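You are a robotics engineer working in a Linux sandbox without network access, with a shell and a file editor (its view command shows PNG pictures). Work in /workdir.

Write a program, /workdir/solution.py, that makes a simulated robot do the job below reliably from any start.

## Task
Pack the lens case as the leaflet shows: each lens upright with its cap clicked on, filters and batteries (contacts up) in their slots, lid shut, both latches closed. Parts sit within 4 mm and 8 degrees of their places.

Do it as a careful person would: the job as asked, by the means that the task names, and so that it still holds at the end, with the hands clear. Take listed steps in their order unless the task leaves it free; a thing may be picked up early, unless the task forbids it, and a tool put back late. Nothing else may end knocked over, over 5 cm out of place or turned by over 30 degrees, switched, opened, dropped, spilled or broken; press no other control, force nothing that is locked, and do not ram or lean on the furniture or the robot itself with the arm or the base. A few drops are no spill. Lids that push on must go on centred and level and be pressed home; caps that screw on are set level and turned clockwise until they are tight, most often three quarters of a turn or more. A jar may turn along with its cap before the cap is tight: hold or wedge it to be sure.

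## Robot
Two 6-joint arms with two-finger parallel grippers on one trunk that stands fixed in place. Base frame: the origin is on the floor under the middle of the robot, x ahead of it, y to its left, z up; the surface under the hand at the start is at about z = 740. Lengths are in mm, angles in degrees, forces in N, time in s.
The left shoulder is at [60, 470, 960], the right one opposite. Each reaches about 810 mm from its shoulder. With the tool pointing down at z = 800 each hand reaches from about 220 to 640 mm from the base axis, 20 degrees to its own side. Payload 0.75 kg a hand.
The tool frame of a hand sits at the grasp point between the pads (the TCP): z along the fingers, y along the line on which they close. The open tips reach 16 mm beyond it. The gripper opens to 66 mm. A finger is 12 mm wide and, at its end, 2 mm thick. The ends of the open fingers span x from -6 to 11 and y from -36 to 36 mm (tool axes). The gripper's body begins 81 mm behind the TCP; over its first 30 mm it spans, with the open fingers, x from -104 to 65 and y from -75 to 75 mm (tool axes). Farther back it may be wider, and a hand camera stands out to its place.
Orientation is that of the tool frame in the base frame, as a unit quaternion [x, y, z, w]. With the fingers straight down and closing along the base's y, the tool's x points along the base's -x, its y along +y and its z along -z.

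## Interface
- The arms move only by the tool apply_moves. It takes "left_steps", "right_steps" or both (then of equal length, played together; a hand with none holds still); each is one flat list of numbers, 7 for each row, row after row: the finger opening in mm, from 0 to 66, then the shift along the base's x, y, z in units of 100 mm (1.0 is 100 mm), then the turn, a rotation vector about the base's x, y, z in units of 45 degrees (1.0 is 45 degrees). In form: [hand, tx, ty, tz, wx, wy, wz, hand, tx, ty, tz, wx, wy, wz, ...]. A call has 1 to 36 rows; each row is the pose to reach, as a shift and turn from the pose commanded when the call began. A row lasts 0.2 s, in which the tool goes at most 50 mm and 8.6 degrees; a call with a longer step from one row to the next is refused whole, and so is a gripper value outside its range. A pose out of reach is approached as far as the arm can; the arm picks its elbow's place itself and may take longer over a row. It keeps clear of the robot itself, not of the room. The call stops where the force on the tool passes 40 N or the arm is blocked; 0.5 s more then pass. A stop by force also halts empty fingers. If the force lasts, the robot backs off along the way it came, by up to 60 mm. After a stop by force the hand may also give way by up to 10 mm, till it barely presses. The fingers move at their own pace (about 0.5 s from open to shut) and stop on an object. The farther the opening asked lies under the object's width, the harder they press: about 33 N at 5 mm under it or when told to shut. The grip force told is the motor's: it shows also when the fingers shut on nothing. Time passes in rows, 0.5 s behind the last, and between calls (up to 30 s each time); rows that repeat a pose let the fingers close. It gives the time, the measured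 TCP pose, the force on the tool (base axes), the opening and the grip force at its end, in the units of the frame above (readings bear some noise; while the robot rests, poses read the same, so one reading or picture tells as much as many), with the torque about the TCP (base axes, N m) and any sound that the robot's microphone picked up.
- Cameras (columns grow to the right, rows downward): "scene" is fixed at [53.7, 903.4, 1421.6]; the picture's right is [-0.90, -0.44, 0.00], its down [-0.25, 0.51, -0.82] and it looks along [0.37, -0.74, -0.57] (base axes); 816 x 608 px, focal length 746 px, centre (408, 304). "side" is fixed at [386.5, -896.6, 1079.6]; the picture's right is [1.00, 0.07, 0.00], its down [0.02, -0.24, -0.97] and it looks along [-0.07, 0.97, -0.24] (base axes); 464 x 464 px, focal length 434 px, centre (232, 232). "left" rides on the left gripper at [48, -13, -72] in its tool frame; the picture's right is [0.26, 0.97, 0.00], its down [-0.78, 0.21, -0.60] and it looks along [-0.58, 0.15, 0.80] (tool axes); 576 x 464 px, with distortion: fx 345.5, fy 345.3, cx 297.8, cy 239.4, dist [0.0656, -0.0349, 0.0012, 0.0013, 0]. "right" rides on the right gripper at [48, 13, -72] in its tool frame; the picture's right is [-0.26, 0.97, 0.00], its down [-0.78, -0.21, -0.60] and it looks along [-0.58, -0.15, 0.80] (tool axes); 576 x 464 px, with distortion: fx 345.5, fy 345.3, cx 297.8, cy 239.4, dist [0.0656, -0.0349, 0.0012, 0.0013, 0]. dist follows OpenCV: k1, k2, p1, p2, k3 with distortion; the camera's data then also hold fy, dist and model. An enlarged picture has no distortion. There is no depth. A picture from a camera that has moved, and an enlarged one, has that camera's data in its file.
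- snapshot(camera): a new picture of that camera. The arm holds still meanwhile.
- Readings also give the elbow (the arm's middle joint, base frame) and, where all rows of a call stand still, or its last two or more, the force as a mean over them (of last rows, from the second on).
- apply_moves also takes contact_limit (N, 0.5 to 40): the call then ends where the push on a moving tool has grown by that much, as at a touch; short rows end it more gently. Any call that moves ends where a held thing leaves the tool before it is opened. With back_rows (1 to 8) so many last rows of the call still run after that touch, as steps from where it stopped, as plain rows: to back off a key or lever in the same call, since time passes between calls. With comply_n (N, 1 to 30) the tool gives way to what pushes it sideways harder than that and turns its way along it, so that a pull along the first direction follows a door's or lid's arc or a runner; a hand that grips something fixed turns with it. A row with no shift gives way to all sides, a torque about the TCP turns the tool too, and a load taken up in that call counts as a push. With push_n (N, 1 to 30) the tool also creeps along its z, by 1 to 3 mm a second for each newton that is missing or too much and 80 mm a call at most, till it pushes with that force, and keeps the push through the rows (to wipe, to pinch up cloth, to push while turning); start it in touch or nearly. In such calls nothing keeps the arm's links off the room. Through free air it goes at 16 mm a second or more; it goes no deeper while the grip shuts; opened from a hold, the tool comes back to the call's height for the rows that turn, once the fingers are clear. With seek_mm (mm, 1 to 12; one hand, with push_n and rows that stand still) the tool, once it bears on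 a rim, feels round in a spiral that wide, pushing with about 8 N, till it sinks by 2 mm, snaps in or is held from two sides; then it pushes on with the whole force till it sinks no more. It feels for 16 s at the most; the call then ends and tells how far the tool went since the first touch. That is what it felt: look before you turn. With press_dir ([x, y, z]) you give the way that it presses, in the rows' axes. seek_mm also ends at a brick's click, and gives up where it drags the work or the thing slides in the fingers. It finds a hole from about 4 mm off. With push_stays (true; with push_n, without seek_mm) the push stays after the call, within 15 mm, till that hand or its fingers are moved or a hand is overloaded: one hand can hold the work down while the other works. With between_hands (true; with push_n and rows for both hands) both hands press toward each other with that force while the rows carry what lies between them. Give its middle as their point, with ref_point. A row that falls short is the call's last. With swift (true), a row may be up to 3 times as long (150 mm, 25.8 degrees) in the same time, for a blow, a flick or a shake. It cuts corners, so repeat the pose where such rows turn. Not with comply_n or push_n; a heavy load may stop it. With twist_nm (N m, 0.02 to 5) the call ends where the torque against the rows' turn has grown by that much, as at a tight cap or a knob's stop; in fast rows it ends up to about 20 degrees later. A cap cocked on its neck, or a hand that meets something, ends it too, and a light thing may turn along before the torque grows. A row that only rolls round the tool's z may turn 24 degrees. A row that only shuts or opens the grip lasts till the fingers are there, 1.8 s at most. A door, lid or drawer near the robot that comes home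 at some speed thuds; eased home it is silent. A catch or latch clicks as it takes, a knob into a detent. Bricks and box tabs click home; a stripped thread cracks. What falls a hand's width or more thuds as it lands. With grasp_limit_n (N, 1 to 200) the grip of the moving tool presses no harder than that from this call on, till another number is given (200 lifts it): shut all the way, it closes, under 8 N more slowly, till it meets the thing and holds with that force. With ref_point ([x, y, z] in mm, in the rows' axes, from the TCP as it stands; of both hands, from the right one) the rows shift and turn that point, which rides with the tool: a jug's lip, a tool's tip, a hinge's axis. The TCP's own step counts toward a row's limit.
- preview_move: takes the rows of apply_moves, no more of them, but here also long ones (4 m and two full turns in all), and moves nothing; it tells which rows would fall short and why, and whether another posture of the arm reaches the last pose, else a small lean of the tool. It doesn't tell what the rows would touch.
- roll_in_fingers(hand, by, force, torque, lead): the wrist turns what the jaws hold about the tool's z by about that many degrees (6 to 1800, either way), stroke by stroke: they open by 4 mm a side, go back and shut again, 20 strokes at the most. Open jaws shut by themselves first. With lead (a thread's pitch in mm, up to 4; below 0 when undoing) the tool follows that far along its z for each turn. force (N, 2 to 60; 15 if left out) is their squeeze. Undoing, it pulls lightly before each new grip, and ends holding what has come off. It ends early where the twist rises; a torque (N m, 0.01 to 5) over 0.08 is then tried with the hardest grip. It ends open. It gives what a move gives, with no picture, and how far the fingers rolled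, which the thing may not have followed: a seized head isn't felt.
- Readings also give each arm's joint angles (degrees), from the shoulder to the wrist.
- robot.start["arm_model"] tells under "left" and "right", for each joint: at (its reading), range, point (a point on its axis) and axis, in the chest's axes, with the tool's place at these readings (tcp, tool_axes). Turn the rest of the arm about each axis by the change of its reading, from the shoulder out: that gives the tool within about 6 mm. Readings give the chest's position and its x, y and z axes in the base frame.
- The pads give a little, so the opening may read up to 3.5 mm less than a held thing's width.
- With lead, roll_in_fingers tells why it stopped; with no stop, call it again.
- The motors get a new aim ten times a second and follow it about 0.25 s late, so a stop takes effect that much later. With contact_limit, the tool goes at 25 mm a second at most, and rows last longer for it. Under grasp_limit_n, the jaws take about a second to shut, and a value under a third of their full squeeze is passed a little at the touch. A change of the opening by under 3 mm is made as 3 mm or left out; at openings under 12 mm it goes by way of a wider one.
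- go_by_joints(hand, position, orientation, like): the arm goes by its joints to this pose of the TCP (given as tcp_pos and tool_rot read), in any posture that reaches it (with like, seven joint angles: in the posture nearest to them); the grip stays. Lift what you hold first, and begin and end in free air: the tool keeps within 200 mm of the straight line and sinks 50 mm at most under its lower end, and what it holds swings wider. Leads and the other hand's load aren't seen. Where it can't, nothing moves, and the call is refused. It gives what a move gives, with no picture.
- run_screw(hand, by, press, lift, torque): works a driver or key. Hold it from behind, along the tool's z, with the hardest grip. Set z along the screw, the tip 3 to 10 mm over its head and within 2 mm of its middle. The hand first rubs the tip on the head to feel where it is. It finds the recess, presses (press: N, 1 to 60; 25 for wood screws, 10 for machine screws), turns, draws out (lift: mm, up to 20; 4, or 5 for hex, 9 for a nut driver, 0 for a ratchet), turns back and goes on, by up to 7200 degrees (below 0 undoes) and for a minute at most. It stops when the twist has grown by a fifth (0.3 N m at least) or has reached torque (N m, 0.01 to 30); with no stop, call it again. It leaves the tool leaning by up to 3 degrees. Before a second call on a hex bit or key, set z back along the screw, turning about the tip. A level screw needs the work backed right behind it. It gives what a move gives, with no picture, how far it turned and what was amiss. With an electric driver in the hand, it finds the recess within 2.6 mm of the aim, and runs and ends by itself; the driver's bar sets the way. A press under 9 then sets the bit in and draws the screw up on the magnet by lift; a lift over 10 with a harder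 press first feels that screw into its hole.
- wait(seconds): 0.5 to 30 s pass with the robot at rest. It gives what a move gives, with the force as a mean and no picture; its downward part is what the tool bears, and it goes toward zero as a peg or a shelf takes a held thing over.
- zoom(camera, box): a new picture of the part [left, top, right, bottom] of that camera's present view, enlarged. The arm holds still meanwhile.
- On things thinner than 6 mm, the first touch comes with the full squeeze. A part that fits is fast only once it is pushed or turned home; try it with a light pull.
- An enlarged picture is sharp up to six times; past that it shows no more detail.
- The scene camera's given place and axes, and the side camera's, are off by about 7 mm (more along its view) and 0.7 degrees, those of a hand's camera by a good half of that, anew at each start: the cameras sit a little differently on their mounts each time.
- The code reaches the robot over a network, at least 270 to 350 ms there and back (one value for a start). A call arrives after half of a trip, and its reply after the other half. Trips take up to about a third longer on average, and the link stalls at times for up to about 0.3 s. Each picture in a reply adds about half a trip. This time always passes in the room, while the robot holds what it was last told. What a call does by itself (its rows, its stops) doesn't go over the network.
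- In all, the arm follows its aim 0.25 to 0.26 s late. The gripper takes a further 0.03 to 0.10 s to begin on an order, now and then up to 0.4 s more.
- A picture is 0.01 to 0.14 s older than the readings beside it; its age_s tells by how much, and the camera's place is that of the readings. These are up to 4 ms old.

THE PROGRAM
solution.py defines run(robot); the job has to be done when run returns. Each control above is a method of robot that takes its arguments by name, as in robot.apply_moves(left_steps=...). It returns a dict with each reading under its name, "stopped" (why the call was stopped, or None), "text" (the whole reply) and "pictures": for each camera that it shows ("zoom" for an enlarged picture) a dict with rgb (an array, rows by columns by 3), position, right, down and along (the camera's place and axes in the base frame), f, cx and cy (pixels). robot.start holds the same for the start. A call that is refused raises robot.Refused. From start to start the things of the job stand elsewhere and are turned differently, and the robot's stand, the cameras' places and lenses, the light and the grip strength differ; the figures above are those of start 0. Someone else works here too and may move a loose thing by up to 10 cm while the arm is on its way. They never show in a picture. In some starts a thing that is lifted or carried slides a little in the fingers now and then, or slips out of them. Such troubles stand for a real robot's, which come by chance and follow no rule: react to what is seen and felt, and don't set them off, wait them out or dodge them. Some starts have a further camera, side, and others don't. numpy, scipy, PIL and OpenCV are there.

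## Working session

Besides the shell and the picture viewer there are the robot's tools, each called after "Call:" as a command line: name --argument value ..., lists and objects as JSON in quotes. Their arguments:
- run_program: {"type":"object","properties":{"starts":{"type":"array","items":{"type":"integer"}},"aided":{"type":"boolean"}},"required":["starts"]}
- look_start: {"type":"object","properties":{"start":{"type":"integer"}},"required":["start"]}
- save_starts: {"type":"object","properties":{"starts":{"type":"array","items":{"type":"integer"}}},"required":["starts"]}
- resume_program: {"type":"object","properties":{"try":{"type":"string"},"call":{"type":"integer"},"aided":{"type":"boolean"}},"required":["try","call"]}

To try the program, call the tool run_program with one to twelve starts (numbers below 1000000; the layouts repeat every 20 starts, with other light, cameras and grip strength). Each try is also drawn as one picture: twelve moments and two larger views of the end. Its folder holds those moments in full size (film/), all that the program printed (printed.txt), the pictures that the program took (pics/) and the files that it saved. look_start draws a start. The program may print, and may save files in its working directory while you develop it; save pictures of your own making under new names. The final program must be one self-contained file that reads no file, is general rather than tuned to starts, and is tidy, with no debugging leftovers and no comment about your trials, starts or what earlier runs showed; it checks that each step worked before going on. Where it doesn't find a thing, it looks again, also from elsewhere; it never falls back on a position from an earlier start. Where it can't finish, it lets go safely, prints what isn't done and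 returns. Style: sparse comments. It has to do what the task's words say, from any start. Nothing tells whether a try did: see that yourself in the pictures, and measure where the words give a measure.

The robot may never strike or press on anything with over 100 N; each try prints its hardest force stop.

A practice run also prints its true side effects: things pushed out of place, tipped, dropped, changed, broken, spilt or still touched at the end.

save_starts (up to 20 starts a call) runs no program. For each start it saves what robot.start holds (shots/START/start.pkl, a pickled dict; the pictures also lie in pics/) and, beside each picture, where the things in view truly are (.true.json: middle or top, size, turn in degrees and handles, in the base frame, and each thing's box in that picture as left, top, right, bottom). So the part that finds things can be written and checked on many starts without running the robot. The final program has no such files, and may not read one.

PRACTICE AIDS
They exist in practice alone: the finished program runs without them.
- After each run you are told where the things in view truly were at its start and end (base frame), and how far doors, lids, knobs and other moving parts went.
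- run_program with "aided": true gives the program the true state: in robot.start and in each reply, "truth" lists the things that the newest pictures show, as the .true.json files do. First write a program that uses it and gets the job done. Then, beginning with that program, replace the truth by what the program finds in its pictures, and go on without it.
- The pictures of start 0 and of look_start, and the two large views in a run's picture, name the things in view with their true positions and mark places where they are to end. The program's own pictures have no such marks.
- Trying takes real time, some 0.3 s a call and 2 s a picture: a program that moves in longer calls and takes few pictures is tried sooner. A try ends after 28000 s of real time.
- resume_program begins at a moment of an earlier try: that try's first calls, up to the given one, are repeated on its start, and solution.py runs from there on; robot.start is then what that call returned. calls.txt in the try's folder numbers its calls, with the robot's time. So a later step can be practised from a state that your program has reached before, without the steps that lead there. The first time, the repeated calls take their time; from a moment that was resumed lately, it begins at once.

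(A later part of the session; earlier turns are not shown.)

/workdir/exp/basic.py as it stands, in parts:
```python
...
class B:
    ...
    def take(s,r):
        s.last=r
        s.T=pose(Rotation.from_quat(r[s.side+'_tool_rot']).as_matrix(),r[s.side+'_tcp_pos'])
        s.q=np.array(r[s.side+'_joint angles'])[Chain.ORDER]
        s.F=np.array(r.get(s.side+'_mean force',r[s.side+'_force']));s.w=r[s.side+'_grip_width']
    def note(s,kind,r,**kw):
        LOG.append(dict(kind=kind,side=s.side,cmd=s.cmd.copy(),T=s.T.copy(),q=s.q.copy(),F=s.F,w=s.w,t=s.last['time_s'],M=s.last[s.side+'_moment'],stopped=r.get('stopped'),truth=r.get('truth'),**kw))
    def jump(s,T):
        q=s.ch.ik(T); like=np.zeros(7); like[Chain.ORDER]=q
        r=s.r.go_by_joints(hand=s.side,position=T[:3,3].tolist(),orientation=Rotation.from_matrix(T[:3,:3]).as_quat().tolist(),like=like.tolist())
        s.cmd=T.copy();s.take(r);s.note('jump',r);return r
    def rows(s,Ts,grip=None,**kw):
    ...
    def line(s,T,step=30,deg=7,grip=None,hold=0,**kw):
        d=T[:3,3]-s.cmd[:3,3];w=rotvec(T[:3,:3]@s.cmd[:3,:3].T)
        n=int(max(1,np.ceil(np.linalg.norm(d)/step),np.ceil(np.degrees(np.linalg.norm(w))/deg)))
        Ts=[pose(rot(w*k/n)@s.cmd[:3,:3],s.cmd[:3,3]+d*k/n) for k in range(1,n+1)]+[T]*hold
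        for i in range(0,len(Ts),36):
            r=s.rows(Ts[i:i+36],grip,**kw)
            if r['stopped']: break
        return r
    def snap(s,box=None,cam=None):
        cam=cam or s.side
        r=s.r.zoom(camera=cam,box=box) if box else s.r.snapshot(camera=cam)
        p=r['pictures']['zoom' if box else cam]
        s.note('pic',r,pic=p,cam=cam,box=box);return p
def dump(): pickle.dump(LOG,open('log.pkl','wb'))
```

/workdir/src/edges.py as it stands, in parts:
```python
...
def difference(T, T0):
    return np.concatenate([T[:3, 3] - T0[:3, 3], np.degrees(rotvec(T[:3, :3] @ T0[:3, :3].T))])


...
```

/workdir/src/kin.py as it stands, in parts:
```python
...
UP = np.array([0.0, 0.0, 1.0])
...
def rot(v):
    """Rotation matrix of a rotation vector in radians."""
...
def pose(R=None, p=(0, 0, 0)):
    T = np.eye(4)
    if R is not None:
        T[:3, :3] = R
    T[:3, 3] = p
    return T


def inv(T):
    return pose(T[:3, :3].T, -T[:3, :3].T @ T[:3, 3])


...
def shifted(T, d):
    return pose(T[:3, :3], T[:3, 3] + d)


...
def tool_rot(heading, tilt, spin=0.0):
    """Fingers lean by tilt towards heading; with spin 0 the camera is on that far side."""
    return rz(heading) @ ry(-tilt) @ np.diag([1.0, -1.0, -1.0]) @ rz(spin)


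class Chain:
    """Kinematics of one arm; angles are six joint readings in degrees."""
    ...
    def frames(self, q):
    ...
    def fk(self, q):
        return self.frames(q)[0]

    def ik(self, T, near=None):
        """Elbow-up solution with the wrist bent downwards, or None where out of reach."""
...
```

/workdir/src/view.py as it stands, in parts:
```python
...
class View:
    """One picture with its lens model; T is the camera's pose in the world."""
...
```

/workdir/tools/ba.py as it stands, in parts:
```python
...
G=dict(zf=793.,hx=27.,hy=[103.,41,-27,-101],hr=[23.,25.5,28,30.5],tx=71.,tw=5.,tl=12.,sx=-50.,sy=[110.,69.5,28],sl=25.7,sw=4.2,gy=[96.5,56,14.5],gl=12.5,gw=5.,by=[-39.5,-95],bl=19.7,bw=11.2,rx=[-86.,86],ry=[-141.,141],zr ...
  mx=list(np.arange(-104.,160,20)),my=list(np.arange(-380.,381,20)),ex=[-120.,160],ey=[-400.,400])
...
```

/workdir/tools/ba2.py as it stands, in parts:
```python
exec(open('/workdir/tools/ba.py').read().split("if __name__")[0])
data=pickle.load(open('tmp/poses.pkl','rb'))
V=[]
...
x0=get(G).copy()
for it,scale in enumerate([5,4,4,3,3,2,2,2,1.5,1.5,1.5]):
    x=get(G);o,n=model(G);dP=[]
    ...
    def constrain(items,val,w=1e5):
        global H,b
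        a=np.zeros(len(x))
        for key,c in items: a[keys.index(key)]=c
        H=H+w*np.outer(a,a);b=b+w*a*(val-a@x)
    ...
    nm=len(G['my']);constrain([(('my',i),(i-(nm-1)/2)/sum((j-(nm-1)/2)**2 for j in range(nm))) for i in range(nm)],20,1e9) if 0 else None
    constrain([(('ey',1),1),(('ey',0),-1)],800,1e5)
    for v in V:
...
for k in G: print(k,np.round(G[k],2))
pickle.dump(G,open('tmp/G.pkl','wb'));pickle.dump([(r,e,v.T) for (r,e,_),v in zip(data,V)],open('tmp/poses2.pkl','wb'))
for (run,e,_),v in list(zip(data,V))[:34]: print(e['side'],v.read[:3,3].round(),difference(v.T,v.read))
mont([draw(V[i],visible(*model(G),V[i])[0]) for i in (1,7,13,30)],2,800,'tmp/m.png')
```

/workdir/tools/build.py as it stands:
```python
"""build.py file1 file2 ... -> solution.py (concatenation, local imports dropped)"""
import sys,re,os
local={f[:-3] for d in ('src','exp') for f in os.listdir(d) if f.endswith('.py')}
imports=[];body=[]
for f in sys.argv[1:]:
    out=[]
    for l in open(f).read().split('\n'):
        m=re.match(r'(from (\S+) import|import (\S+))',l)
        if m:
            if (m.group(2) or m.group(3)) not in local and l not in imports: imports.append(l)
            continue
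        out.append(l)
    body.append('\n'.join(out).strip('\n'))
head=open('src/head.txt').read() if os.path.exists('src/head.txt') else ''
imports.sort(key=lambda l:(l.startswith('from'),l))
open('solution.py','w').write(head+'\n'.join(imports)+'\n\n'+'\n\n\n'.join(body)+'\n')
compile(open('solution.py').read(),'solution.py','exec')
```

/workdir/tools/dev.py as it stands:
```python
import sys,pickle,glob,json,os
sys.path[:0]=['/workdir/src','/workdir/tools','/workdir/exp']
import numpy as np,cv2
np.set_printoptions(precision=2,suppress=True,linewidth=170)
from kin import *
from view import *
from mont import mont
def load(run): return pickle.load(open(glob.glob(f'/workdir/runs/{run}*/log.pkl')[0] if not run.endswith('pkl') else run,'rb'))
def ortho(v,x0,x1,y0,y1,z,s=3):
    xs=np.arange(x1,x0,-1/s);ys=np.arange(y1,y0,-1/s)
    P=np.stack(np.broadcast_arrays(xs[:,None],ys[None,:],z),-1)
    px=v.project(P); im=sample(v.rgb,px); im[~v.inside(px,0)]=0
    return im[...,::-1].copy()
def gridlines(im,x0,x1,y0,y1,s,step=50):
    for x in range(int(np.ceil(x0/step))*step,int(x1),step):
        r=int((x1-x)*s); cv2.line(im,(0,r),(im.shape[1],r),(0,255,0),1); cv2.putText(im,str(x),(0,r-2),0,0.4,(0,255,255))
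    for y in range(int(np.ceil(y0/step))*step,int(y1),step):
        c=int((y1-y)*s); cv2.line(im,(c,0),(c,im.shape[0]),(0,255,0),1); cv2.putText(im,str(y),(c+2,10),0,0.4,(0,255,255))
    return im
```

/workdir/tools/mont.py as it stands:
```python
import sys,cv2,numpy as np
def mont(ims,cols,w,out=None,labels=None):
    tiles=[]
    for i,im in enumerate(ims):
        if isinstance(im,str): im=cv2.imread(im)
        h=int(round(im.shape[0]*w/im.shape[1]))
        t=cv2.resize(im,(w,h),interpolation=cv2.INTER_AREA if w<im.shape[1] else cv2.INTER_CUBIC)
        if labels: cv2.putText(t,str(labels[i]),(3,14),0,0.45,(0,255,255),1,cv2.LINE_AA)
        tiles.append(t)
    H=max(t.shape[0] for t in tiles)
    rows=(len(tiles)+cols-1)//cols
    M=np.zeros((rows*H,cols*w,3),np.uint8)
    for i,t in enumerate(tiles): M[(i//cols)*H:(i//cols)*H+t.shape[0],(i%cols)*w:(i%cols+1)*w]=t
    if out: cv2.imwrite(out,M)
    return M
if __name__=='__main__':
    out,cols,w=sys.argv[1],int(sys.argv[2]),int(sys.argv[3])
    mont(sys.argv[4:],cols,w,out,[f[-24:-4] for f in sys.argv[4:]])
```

View /workdir/tmp/m.png

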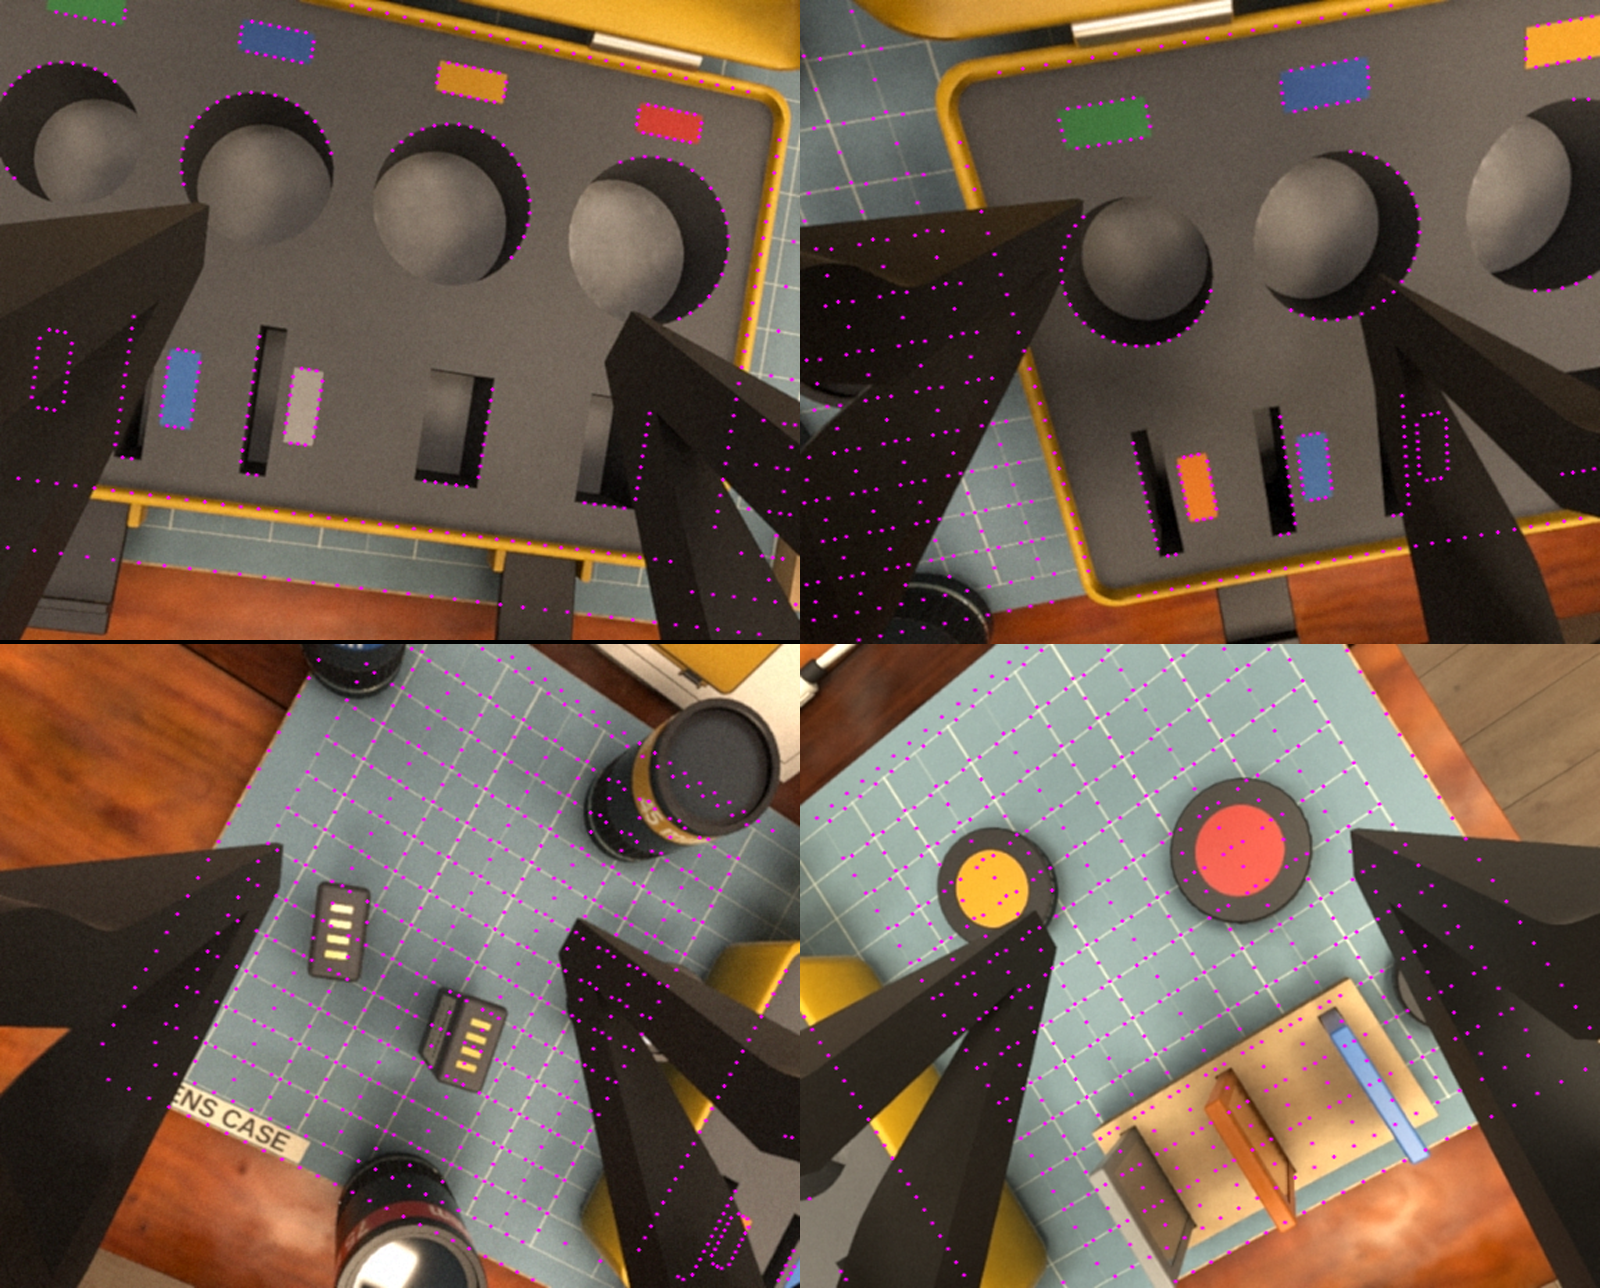

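```bash
cd /workdir; python3 - <<'E'
s=open('tools/ba2.py').read()
s=s.replace("constrain([(('ey',1),1),(('ey',0),-1)],800,1e5)","constrain([(('hy',0),1),(('hy',3),-1)],204,1e6)")
s=s.replace("data=pickle.load(open('tmp/poses.pkl','rb'))","data=pickle.load(open('tmp/poses2.pkl','rb'));G.update(pickle.load(open('tmp/G.pkl','rb')))\ndata=[(r,e,shifted(T,(19.8,0,0)) if difference(T,View(e['pic']).read)[0]<-18 else T) for r,e,T in data]\ndata=[d for d in data if not (d[1]['side']=='right' and abs(d[1]['T'][1,3]+72)<3)]")
s=s.replace("[5,4,4,3,3,2,2,2,1.5,1.5,1.5]","[4,3,3,2,2,2,1.5,1.5,1.5]").replace("tmp/G.pkl','wb","tmp/G3.pkl','wb").replace("tmp/poses2.pkl','wb","tmp/poses3.pkl','wb")
s=s.split("for (run,e,_),v in list(zip")[0]+'''
acc=[]
b=(270,580,-400,440)
for (r,e,_),v in zip(data,V):
    if r.endswith('0') : acc.append(ortho(v,*b,751,2.2))
A=np.array(acc);lum=A[...,1].astype(float)-np.abs(A[...,2].astype(float)-A[...,1])*1.0
idx=np.argsort(-lum,0)[0];M=np.take_along_axis(A,idx[None,...,None],0)[0].copy()
for x in G['mx']: r=int(round((580-405-x)*2.2));cv2.line(M,(0,r),(25,r),(0,255,0))
for y in G['my']: c=int(round((440-20-y)*2.2));cv2.line(M,(c,0),(c,25),(0,255,0))
cv2.imwrite('tmp/m.png',M)
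'''
open('tools/ba3.py','w').write(s)
E
python3 tools/ba3.py | tail -24
cat > tmp/err.py <<'E'
exec(open('tools/dev.py').read())
from edges import *
from scipy.optimize import least_squares
data=pickle.load(open('tmp/poses3.pkl','rb'))
for run in ('004_start0','004_start3'):
  st=pickle.load(open(f'shots/{run[-1]}/start.pkl','rb'))
  for side in ('left','right'):
    ch=Chain(st['arm_model'][side],np.array(st['chest position']))
    D=[(e,T) for r,e,T in data if r==run and e['side']==side and not e['box']]
    Ms=[inv(e['T'])@View(e['pic']).read for e,T in D]
    print(run,side,'mount',np.mean([M[:3,3] for M in Ms],0),np.std([M[:3,3] for M in Ms],0))
    def lever(q):
        T,A,P=ch.frames(q);out=[]
        pts=[(P[1]+P[2])/2,(P[2]+P[3])/2,P[3]+T[:3,2]*70-T[:3,0]*10];ms=[.8,.85,.95];first=[1,2,5]
        for j in range(6):
            out.append(sum(m*9.81e-3*np.cross(p-P[j],-UP)@A[j] for m,p,f in zip(ms,pts,first) if f>=j))
        return np.array(out)
    tau=np.array([lever(e['q']) for e,T in D])
    def res(x,full=False):
        o=[]
        for (e,T),t in zip(D,tau):
            Tr=View.__new__(View);p=e['pic'];read=pose(np.array([p['right'],p['down'],p['along']]).T,p['position'])
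            q=e['q'];dq=x[:6]+x[12:18]*t+x[18:24]*np.tanh(t/0.05)
            C=ch.fk(q+dq)@inv(ch.fk(q))@read;C=C@pose(rot(np.radians(x[9:12])),x[6:9])
            o.append(difference(T,C)*[1,1,1,4,4,4])
        o=np.array(o)
        return o if full else np.concatenate([o.ravel()/0.3,x/sig])
    for name,sig in (('off',np.r_[[2]*6,[4]*3,[.5]*3,[1e-4]*12]),('sag',np.r_[[2]*6,[4]*3,[.5]*3,[1]*6,[1e-4]*6]),('play',np.r_[[2]*6,[4]*3,[.5]*3,[1]*6,[.5]*6])):
        s=least_squares(res,np.zeros(24),loss='soft_l1');r=res(s.x,True)
        print(' ',name,'rms',r.std(0)/[1,1,1,4,4,4],'off',s.x[:6],'mnt',s.x[6:12],'sag',s.x[12:18],'play',s.x[18:])
E
python3 tmp/err.py
```

```text
hx 28.24
hy [ 103.19   41.2   -26.85 -100.81]
hr [22.94 25.44 27.92 30.43]
tx 71.25
tw 5.09
tl 12.09
sx -49.81
sy [112.24  70.23  28.19]
sl 25.78
sw 4.45
gy [98.19 56.19 14.18]
gl 13.11
gw 5.1
by [-39.8  -99.79]
bl 19.98
bw 11.51
rx [-86.27  86.27]
ry [-141.32  141.32]
zr 795.36
mx [-107.96  -88.25  -68.55  -48.82  -29.09   -9.38   10.34   30.04   49.76   69.45   89.15  108.86  128.57  148.27]
my [-377.67 -358.3  -338.1  -317.89 -298.51 -278.33 -258.96 -238.74 -218.54 -199.14 -178.94 -159.6  -139.51 -119.18 -100.    -80.    -60.    -40.    -21.01    0.     23.07
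   40.     60.84   80.    100.    119.47  142.42  159.11  179.27  198.71  218.9   238.58  258.53  278.73  298.15  318.35  337.88  357.98  378.13]
ex [-123.24  152.65]
ey [-397.67  398.06]
004_start0 left mount [ 48.62 -12.99 -71.06] [0.55 0.56 0.23]
  off rms [0.69 1.17 0.54 0.1  0.12 0.05] off [ 0.5  -0.47  0.98  0.11 -2.16 -2.46] mnt [ -3.19   3.67 -10.63   0.58  -0.24   0.03] sag [ 0.  0. -0. -0.  0. -0.] play [ 0. -0.  0. -0.  0. -0.]
  sag rms [0.53 1.2  0.31 0.07 0.1  0.04] off [ 0.46 -1.26  1.94  0.31 -2.22 -2.58] mnt [-3.13  3.34 -8.85  0.54 -0.5  -0.05] sag [-0.    0.08 -0.25 -0.62  0.09 -0.02] play [-0. -0.  0. -0. -0. -0.]
  play rms [0.53 1.2  0.31 0.07 0.1  0.04] off [ 0.46 -1.2   1.86  0.32 -2.22 -2.58] mnt [-3.12  3.32 -8.88  0.55 -0.5  -0.05] sag [ 0.    0.08 -0.25 -0.53  0.17 -0.02] play [-0.   -0.06  0.09 -0.02 -0.01 -0.09]
004_start0 right mount [ 48.5   11.52 -72.09] [0.52 0.49 0.36]
  off rms [0.45 0.28 0.28 0.09 0.1  0.03] off [-0.41 -0.15  0.11  1.27 -0.11 -0.71] mnt [ 4.87  0.67 -1.45 -0.56  0.03 -0.07] sag [ 0.  0.  0.  0.  0. -0.] play [ 0. -0.  0. -0.  0. -0.]
  sag rms [0.45 0.28 0.28 0.08 0.08 0.03] off [-0.42 -0.34  0.14  1.33 -0.17 -0.75] mnt [ 4.64  0.47 -1.19 -0.53  0.07 -0.05] sag [-0.    0.01  0.02 -0.    0.37 -0.01] play [-0. -0.  0. -0.  0. -0.]
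  play rms [0.45 0.28 0.28 0.08 0.08 0.03] off [-0.42 -0.32  0.15  1.33 -0.17 -0.76] mnt [ 4.61  0.47 -1.2  -0.52  0.06 -0.05] sag [ 0.    0.01  0.01  0.06  0.01 -0.01] play [ 0.   -0.02  0.01 -0.01  0.06 -0.06]
004_start3 left mount [ 48.46 -13.2  -71.39] [0.55 0.43 0.34]
  off rms [1.01 0.35 0.42 0.05 0.11 0.02] off [ 0.51  0.15  0.14 -1.71 -0.45 -0.05] mnt [-0.92  1.63  2.25 -0.11 -0.06 -0.06] sag [ 0.  0. -0.  0. -0. -0.] play [ 0.  0.  0.  0. -0. -0.]
  sag rms [0.93 0.29 0.4  0.05 0.1  0.02] off [ 0.44 -0.28  0.62 -1.68 -0.5  -0.14] mnt [-0.29  1.61  2.71 -0.12 -0.12 -0.1 ] sag [ 0.    0.04 -0.1   0.05 -0.39  0.  ] play [-0. -0.  0.  0. -0.  0.]
  play rms [0.93 0.29 0.4  0.05 0.1  0.02] off [ 0.44 -0.27  0.57 -1.68 -0.5  -0.15] mnt [-0.29  1.61  2.74 -0.12 -0.12 -0.1 ] sag [ 0.    0.04 -0.1  -0.08 -0.28  0.  ] play [ 0.   -0.02  0.03  0.03 -0.02  0.01]
004_start3 right mount [ 48.02  11.97 -72.4 ] [0.54 0.59 0.25]
  off rms [0.49 0.29 0.34 0.07 0.11 0.03] off [ 0.79 -0.04  0.29 -2.72 -0.51  0.86] mnt [-5.13  3.98  7.18  0.21 -0.2  -0.06] sag [ 0.  0.  0.  0.  0. -0.] play [ 0. -0.  0.  0.  0. -0.]
  sag rms [0.48 0.28 0.3  0.07 0.1  0.03] off [ 0.78 -0.26  0.24 -2.7  -0.55  0.84] mnt [-5.25  3.87  7.66  0.19 -0.14 -0.03] sag [ 0.    0.02  0.03 -0.03 -0.03 -0.  ] play [ 0. -0.  0.  0.  0. -0.]
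  play rms [0.48 0.28 0.3  0.07 0.1  0.03] off [ 0.78 -0.24  0.23 -2.71 -0.55  0.83] mnt [-5.25  3.88  7.69  0.19 -0.15 -0.03] sag [ 0.    0.02  0.03 -0.11 -0.16 -0.  ] play [ 0.   -0.02  0.01  0.02  0.02 -0.01]
```

View /workdir/tmp/m.png

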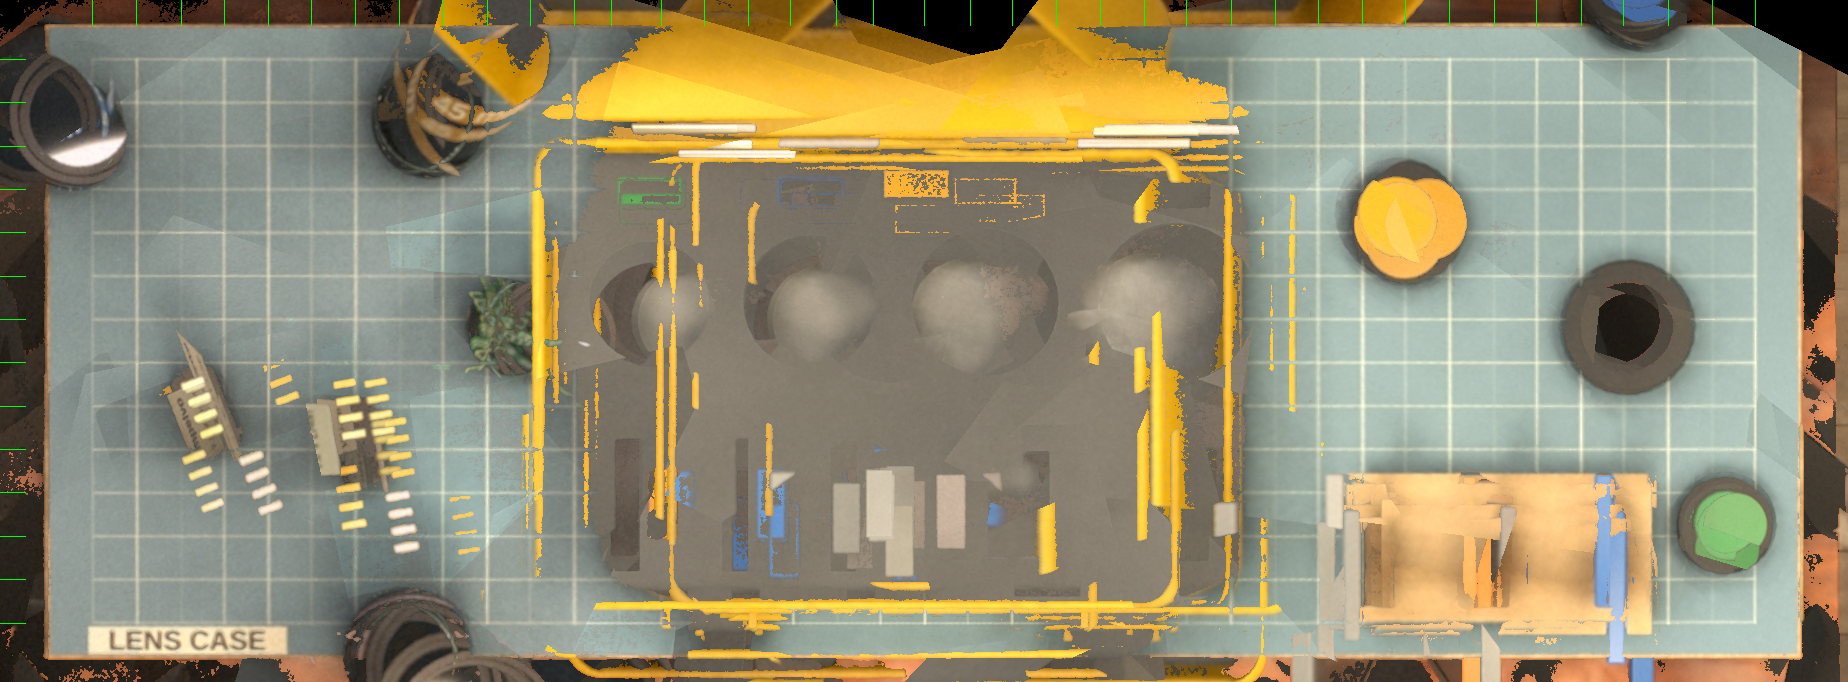

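```bash
cd /workdir
cat > exp/e2.py <<'E'
from basic import *
def run(robot):
    L,R=B(robot,'left'),B(robot,'right')
    def P(x,y,z,h,t,s=0): return pose(tool_rot(h,t,s),(x,y,z))
    rng=np.random.default_rng(1)
    try:
        for a,s in ((L,1),(R,-1)):
            a.jump(P(480,s*330,1150,-10*s,70,180))
            for g in (66,50,35,20,8):
                a.rows([a.cmd]*3,g);a.snap()
        for a,s in ((L,1),(R,-1)):
            a.grip=66
            a.jump(P(380,s*250,1000,10*s,30))
            a.line(P(400,s*30+20,900,-20*s,25))
            q0=a.ch.ik(a.cmd)
            for k in range(36):
                q=q0+rng.uniform(-1,1,6)*np.array([1,2,2,1.5,1.5,2])*(1 if k%3 else 0.4)
                a.rows([a.ch.fk(q)]*(1 if k<24 else 3))
                if k%9==0:
                    a.snap()
                    for _ in range(2): r=robot.wait(seconds=1.0);a.take(r);a.note('wait',r)
                    a.snap()
            for k in range(8): a.line(shifted(a.cmd,(0,0,-4)))
            a.line(P(380,s*250,1000,10*s,30))
    finally: dump()
E
python3 tools/build.py src/kin.py exp/basic.py exp/e2.py
```

```text
(no output)
```

Call:
run_program --starts '[0,3]'

```text
start 0: the program ran to its end; ended at 177 s after 148 calls; force stops 0; side effects: none; picture: runs/005_start0/film.png
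truly, at the start (base frame, mm): wide lens middle [431.0, 207.0, 776.0], turned 0.0 degrees; normal lens middle [518.0, 407.0, 779.0], turned 146.0 degrees; portrait lens middle [525.0, 245.0, 782.0], turned -90.0 degrees; long lens middle [284.0, 255.0, 785.0], turned -52.0 degrees; amber filter middle [330.0, -245.0, 778.0], turned -90.0 degrees; daylight filter middle [330.0, -295.0, 778.0], turned -90.0 degrees; dense filter middle [330.0, -195.0, 778.0], turned -90.0 degrees; camera battery middle [379.0, 277.0, 779.0], turned 100.0 degrees; camera battery middle [393.0, 346.0, 779.0], turned 111.0 degrees; wide lens cap middle [341.0, -344.0, 756.0], turned 3.0 degrees; normal lens cap middle [580.0, -304.0, 753.0], turned -13.0 degrees; portrait lens cap middle [477.0, -200.0, 756.0], turned -156.0 degrees; long lens cap middle [430.0, -300.0, 756.0], turned -90.0 degrees; left case latch middle [287.0, 105.0, 780.0], turned to 75.0 degrees (shut 0.0, open 75.0); lens case lid middle [552.0, 20.0, 882.0], turned to 100.0 degrees (shut 0.0, open 100.0); lens case middle [399.0, 20.0, 773.0], turned -90.0 degrees
truly, at the end (base frame, mm): wide lens middle [431.0, 207.0, 776.0], turned 0.0 degrees; normal lens middle [518.0, 407.0, 779.0], turned 146.0 degrees; portrait lens middle [525.0, 245.0, 782.0], turned -90.0 degrees; long lens middle [284.0, 255.0, 785.0], turned -52.0 degrees; amber filter middle [330.0, -245.0, 778.0], turned -90.0 degrees; daylight filter middle [330.0, -295.0, 778.0], turned -90.0 degrees; dense filter middle [330.0, -195.0, 778.0], turned -90.0 degrees; camera battery middle [379.0, 277.0, 779.0], turned 100.0 degrees; camera battery middle [393.0, 346.0, 779.0], turned 111.0 degrees; wide lens cap middle [341.0, -344.0,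 756.0], turned 3.0 degrees; normal lens cap middle [580.0, -304.0, 753.0], turned -13.0 degrees; portrait lens cap middle [477.0, -200.0, 756.0], turned -156.0 degrees; long lens cap middle [430.0, -300.0, 756.0], turned -90.0 degrees; left case latch middle [287.0, 105.0, 780.0], turned to 75.0 degrees (shut 0.0, open 75.0); right case latch middle [287.0, -65.0, 780.0], turned to 75.0 degrees (shut 0.0, open 75.0); lens case lid middle [552.0, 20.0, 882.0], turned to 100.0 degrees (shut 0.0, open 100.0)
truly, parts that move: left case latch turns from 0 (shut) to 75 (open) degrees: 75 at the start, 75 to 75 on the way, 75 at the end; lens case lid turns from 0 (shut) to 100 (open) degrees: 100 at the start, 100 to 100 on the way, 100 at the end; right case latch turns from 0 (shut) to 75 (open) degrees: 75 at the start, 75 to 75 on the way, 75 at the end

start 3: the program ran to its end; ended at 179 s after 148 calls; force stops 0; side effects: none; picture: runs/005_start3/film.png
truly, at the start (base frame, mm): wide lens middle [425.0, 245.0, 776.0], turned -90.0 degrees; normal lens middle [528.0, 388.0, 779.0], turned 26.0 degrees; portrait lens middle [504.0, 213.0, 782.0], turned 6.0 degrees; long lens middle [442.0, 393.0, 785.0], turned -23.0 degrees; amber filter middle [330.0, -245.0, 778.0], turned -90.0 degrees; daylight filter middle [330.0, -295.0, 778.0], turned -90.0 degrees; dense filter middle [330.0, -195.0, 778.0], turned -90.0 degrees; camera battery middle [293.0, 380.0, 779.0], turned 167.0 degrees; camera battery middle [373.0, 259.0, 779.0], turned 0.0 degrees; wide lens cap middle [347.0, -372.0, 756.0], turned -110.0 degrees; normal lens cap middle [442.0, -175.0, 756.0], turned 34.0 degrees; portrait lens cap middle [525.0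, -205.0, 756.0], turned -90.0 degrees; long lens cap middle [504.0, -300.0, 756.0], turned 5.0 degrees; left case latch middle [287.0, 105.0, 780.0], turned to 75.0 degrees (shut 0.0, open 75.0); right case latch middle [287.0, -65.0, 780.0], turned to 75.0 degrees (shut 0.0, open 75.0); lens case middle [399.0, 20.0, 773.0], turned -90.0 degrees
truly, at the end (base frame, mm): wide lens middle [425.0, 245.0, 776.0], turned -90.0 degrees; normal lens middle [528.0, 388.0, 779.0], turned 26.0 degrees; portrait lens middle [504.0, 213.0, 782.0], turned 6.0 degrees; long lens middle [442.0, 393.0, 785.0], turned -23.0 degrees; amber filter middle [330.0, -245.0, 778.0], turned -90.0 degrees; daylight filter middle [330.0, -295.0, 778.0], turned -90.0 degrees; dense filter middle [330.0, -195.0, 778.0], turned -90.0 degrees; camera battery middle [293.0, 380.0, 779.0], turned 167.0 degrees; camera battery middle [373.0, 259.0, 779.0], turned 0.0 degrees; wide lens cap middle [347.0, -372.0, 756.0], turned -110.0 degrees; normal lens cap middle [442.0, -175.0, 756.0], turned 34.0 degrees; portrait lens cap middle [525.0, -205.0, 756.0], turned -90.0 degrees; long lens cap middle [504.0, -300.0, 756.0], turned 5.0 degrees; left case latch middle [287.0, 105.0, 780.0], turned to 75.0 degrees (shut 0.0, open 75.0); right case latch middle [287.0, -65.0, 780.0], turned to 75.0 degrees (shut 0.0, open 75.0); lens case lid middle [552.0, 20.0, 882.0], turned to 100.0 degrees (shut 0.0, open 100.0)
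truly, parts that move: left case latch turns from 0 (shut) to 75 (open) degrees: 75 at the start, 75 to 75 on the way, 75 at the end; right case latch turns from 0 (shut) to 75 (open) degrees: 75 at the start, 75 to 75 on the way, 75 at the end; lens case lid turns from 0 (shut) to 100 (open) degrees: 100 at the start, 100 to 100 on the way, 100 at the end
```

```bash
cd /workdir; cat > tmp/t.py <<'E'
exec(open('tools/dev.py').read())
L=load('005_start0');st=pickle.load(open('shots/0/start.pkl','rb'))
P=[e for e in L if e['kind']=='pic']
def gam(im): return (255*(im[...,::-1]/255.)**0.55).astype(np.uint8)
mont([gam(P[i]['pic']['rgb']) for i in (0,2,4,5,7,9)],3,576,'tmp/m.png')
ch=Chain(st['arm_model']['left'],np.array(st['chest position']))
prev=None
for e in [e for e in L if e['side']=='left'][12:75]:
    if e['kind']=='pic':
        print('   pic',(inv(prev['T'])@View(e['pic']).read)[:3,3]);continue
    qc=ch.ik(e['cmd']);q=ch.ik(e['T'])
    if prev: print(e['kind'][:2],'dcmd',(qc-ch.ik(prev['cmd'])).round(1),'dq',(q-ch.ik(prev['T'])).round(2),'err',(q-qc).round(2))
    prev=e
E
python3 tmp/t.py
```

```text
mo dcmd [ 0.   0.7 -0.6  0.5 -0.2 -0.1] dq [-0.04  0.95 -0.9   0.52 -0.23 -0.41] err [-0.23  0.28  1.52 -0.21 -0.23  0.16]
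   pic [ 48.79 -12.9  -71.09]
wa dcmd [0. 0. 0. 0. 0. 0.] dq [ 0.01  0.08 -0.17  0.02  0.1  -0.03] err [-0.22  0.35  1.35 -0.19 -0.14  0.13]
wa dcmd [0. 0. 0. 0. 0. 0.] dq [ 0.01  0.05 -0.1   0.01  0.05 -0.01] err [-0.21  0.4   1.25 -0.18 -0.08  0.12]
   pic [ 48.62 -13.28 -71.05]
mo dcmd [ 0.6 -1.1  0.8 -2.   1.   0.3] dq [ 0.45  0.07 -0.16 -1.56  0.87  0.1 ] err [-0.4   1.56  0.32  0.22 -0.2  -0.06]
mo dcmd [-1.   1.5 -1.   1.3 -1.9 -0.5] dq [-0.37  0.13  0.12  0.61 -1.9  -0.15] err [ 0.23  0.17  1.43 -0.45 -0.24  0.33]
mo dcmd [ 0.1 -1.5  1.2 -0.1  1.1  1.2] dq [-0.01  0.13 -0.12  0.14  1.28  0.92] err [ 0.11  1.83  0.13 -0.19 -0.04  0.09]
mo dcmd [ 1.2  1.3 -0.2 -0.4 -1.   1.1] dq [ 0.68 -0.07  0.02  0.19 -0.67  0.42] err [-0.37  0.48  0.38  0.41  0.29 -0.61]
mo dcmd [-0.9 -2.4  0.3  1.5  1.4 -0.2] dq [-0.12 -1.    0.19  0.79  0.97  0.28] err [ 0.4   1.92  0.24 -0.3  -0.1  -0.12]
mo dcmd [-0.4  1.6 -0.6 -1.4 -0.2 -1.1] dq [-0.48  0.06 -0.08 -0.95  0.15 -0.48] err [0.32 0.39 0.72 0.1  0.21 0.51]
mo dcmd [ 0.6 -1.   1.4  0.6 -0.1  0.4] dq [ 0.07  0.12  0.7   0.09 -0.06  0.05] err [-0.16  1.51 -0.01 -0.36  0.29  0.11]
mo dcmd [-0.9  2.2 -0.6  0.8 -1.   0.2] dq [-0.56  1.12 -0.14  1.3  -1.02 -0.14] err [ 0.17  0.4   0.48  0.1   0.22 -0.23]
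mo dcmd [ 0.5 -1.9 -0.2 -0.4  1.4 -1.3] dq [ 0.01 -0.61  0.15 -0.45  1.15 -0.9 ] err [-0.27  1.74  0.79  0.08 -0.    0.12]
   pic [ 48.89 -13.14 -71.57]
wa dcmd [0. 0. 0. 0. 0. 0.] dq [ 0.03 -0.08 -0.01 -0.11  0.   -0.06] err [-0.24  1.66  0.78 -0.03  0.    0.06]
wa dcmd [0. 0. 0. 0. 0. 0.] dq [ 0.01 -0.01 -0.08  0.02  0.1  -0.03] err [-0.23  1.64  0.7  -0.    0.1   0.04]
   pic [ 48.71 -13.36 -71.37]
mo dcmd [-0.2 -1.3  0.   0.2  0.6 -0.8] dq [-0.   -1.05  0.    0.26  0.21 -0.68] err [-0.02  1.89  0.69  0.03 -0.24  0.18]
mo dcmd [-0.1  2.5  0.6  0.7 -2.1  0.8] dq [ 0.03  1.03 -0.05  0.34 -1.44  0.66] err [ 0.13  0.4   0.   -0.36  0.37  0.04]
mo dcmd [ 0.9 -0.7 -1.1 -2.   1.3  0.7] dq [ 0.6   0.11 -0.13 -1.4   0.94  0.62] err [-0.16  1.18  0.95  0.2   0.06 -0.07]
mo dcmd [ 0.3  1.7  0.5 -0.2  0.6 -1.8] dq [ 0.23  0.97  0.03 -0.15  0.44 -1.37] err [-0.27  0.49  0.48  0.25 -0.1   0.38]
mo dcmd [ 0.  -3.3  0.7 -0.2 -1.2  0.4] dq [ 0.15 -1.76  0.43 -0.5  -1.14 -0.11] err [-0.13  2.03  0.26 -0.01 -0.06 -0.15]
mo dcmd [-0.5  1.2 -1.5  0.4  0.1  0.6] dq [ 0.04 -0.05 -0.51  0.44  0.13  0.75] err [ 0.42  0.74  1.21  0.02 -0.02 -0.01]
mo dcmd [-0.9  1.  -0.3  1.3  0.7 -0.1] dq [-1.02  0.77 -0.52  1.07  0.85  0.25] err [ 0.34  0.46  1.   -0.18  0.09  0.39]
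mo dcmd [ 1.5 -0.   1.7 -1.2 -0.3 -0.9] dq [ 0.94  0.13  0.51 -0.8  -0.28 -1.09] err [-0.24  0.59 -0.2   0.16  0.15  0.24]
mo dcmd [-0.3 -0.9 -1.6 -0.  -0.4  1.6] dq [ 0.01 -0.06 -0.5   0.21 -0.22  0.54] err [ 0.11  1.47  0.93  0.41  0.35 -0.86]
   pic [ 49.11 -13.43 -71.19]
wa dcmd [0. 0. 0. 0. 0. 0.] dq [ 0.02 -0.04 -0.02 -0.42 -0.09  0.49] err [ 0.13  1.43  0.91 -0.    0.26 -0.37]
wa dcmd [0. 0. 0. 0. 0. 0.] dq [ 0.01  0.05 -0.19 -0.01  0.16  0.2 ] err [ 0.13  1.48  0.72 -0.01  0.42 -0.17]
   pic [ 48.66 -13.28 -71.3 ]
mo dcmd [-0.  -1.1 -0.1  0.3  0.8 -0.6] dq [-0.04 -0.78  0.04  0.1   0.41 -0.03] err [ 0.1   1.78  0.86 -0.19  0.04  0.4 ]
mo dcmd [-0.2  2.8  1.4 -0.2 -0.6 -0.4] dq [-0.32  1.46  0.99  0.15 -1.12 -0.57] err [ 0.    0.4   0.45  0.13 -0.43  0.19]
mo dcmd [-0.5 -1.8 -1.3  0.2 -0.1  0.7] dq [-0.3  -0.47 -0.1   0.1  -0.    0.28] err [ 0.19  1.76  1.6   0.04 -0.36 -0.18]
mo dcmd [1.3 1.6 1.5 1.  0.5 1.5] dq [1.14 0.14 0.06 0.68 0.94 1.73] err [ 0.08  0.32  0.15 -0.27  0.06 -0.  ]
mo dcmd [-0.6 -1.1 -2.9 -0.8 -1.2 -3.1] dq [-0.31  0.05 -1.9  -0.29 -0.82 -2.59] err [0.33 1.48 1.1  0.25 0.4  0.55]
mo dcmd [-0.4  0.5  1.4  0.4  0.9  0.9] dq [-0.31  0.07  0.35 -0.07  0.41  0.22] err [ 0.39  1.09  0.09 -0.18 -0.08 -0.14]
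mo dcmd [ 0.9 -0.8 -0.5  0.7 -1.2  1.5] dq [ 0.45 -0.02  0.06  0.8  -0.97  1.56] err [-0.08  1.92  0.64 -0.09  0.11 -0.08]
mo dcmd [-1.6 -0.  -0.3 -0.   0.8  1. ] dq [-1.14 -0.38  0.09  0.11  0.29  0.99] err [ 0.33  1.57  0.98  0.03 -0.39 -0.05]
mo dcmd [ 0.7  0.7  1.1 -1.3  0.2 -1.2] dq [ 0.35 -0.04  0.91 -1.51  0.28 -0.15] err [-0.04  0.79  0.78 -0.23 -0.32  0.99]
   pic [ 48.83 -12.81 -71.18]
wa dcmd [0. 0. 0. 0. 0. 0.] dq [ 0.05  0.01  0.01 -0.08  0.07 -0.03] err [ 0.01  0.81  0.8  -0.31 -0.25  0.96]
wa dcmd [0. 0. 0. 0. 0. 0.] dq [ 0.01 -0.02  0.07 -0.02 -0.05  0.04] err [ 0.02  0.79  0.87 -0.33 -0.3   1.  ]
   pic [ 48.89 -12.97 -71.13]
mo dcmd [-0.7  1.6  1.  -0.2  0.5 -1.2] dq [-0.24  0.79  0.93  0.21  0.86 -1.51] err [ 0.48 -0.07  0.8   0.07  0.01  0.67]
mo dcmd [ 0.4 -1.9 -3.   0.4  1.  -0.4] dq [ 0.02 -0.2  -2.64  0.57  1.04 -0.99] err [0.14 1.67 1.13 0.24 0.07 0.06]
mo dcmd [ 0.4 -0.1  1.5  0.5 -2.   0.5] dq [ 0.34  0.01  0.34  0.08 -1.43  0.55] err [ 0.05  1.79  0.   -0.19  0.63  0.07]
mo dcmd [ 0.8 -0.9  1.9 -0.2  1.5  0.8] dq [ 0.73 -1.02  2.13  0.14  1.17  0.79] err [-0.02  1.63  0.27  0.12  0.3   0.02]
mo dcmd [-1.3  2.  -3.3 -0.5 -1.3 -0.6] dq [-0.97  0.81 -2.63 -0.53 -1.1  -0.11] err [0.28 0.44 0.93 0.07 0.5  0.52]
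mo dcmd [-0.  -1.5  2.   0.   0.7  0.3] dq [-0.09 -0.02  0.96  0.29  0.21 -0.49] err [ 0.21  1.9  -0.11  0.34 -0.03 -0.23]
mo dcmd [ 1.   1.4  0.3 -0.5  0.5 -1.2] dq [ 0.59 -0.03  0.6  -0.58  0.38 -0.61] err [-0.22  0.5   0.18  0.26 -0.14  0.32]
mo dcmd [-1.6  0.9 -0.2  1.5 -0.8  1.4] dq [-1.32  1.25 -0.07  1.62 -0.16  0.51] err [ 0.04  0.83  0.37  0.41  0.46 -0.61]
mo dcmd [ 0.   0.3  0.3 -0.2 -0.6  0.3] dq [ 0.01  0.32 -0.08 -0.39 -0.71  0.7 ] err [ 0.04  0.81  0.02  0.2   0.32 -0.16]
mo dcmd [ 0.   0.3  0.3 -0.2 -0.6  0.3] dq [-0.01  0.24  0.02 -0.31 -0.64  0.27] err [ 0.03  0.72 -0.22  0.07  0.24 -0.15]
mo dcmd [ 0.   0.3  0.2 -0.2 -0.6  0.3] dq [ 0.03  0.36  0.19 -0.31 -0.57  0.37] err [ 0.06  0.73 -0.28 -0.05  0.23 -0.05]
mo dcmd [ 0.   0.4  0.2 -0.2 -0.6  0.3] dq [-0.05  0.23  0.41 -0.06 -0.56  0.15] err [ 0.02  0.62 -0.1   0.07  0.22 -0.16]
mo dcmd [ 0.   0.4  0.2 -0.2 -0.5  0.3] dq [ 0.    0.35  0.28 -0.23 -0.58  0.42] err [ 0.02  0.61 -0.05  0.04  0.19 -0.01]
mo dcmd [ 0.   0.4  0.2 -0.2 -0.5  0.3] dq [ 0.02  0.18  0.41 -0.25 -0.7   0.36] err [ 0.04  0.43  0.15 -0.02  0.03  0.07]
mo dcmd [ 0.   0.4  0.2 -0.2 -0.5  0.3] dq [-0.01  0.46  0.01 -0.1  -0.29  0.16] err [ 0.03  0.51 -0.05  0.07  0.29 -0.05]
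mo dcmd [ 0.   0.4  0.2 -0.2 -0.5  0.3] dq [ 0.02  0.27  0.26 -0.19 -0.49  0.28] err [ 0.05  0.41  0.01  0.08  0.33 -0.05]
mo dcmd [ -8.5 -36.6  24.7  -9.2  14.6  19.9] dq [ -8.48 -35.47  24.74  -9.05  13.78  19.75] err [ 0.07  1.56  0.02  0.21 -0.45 -0.2 ]
```

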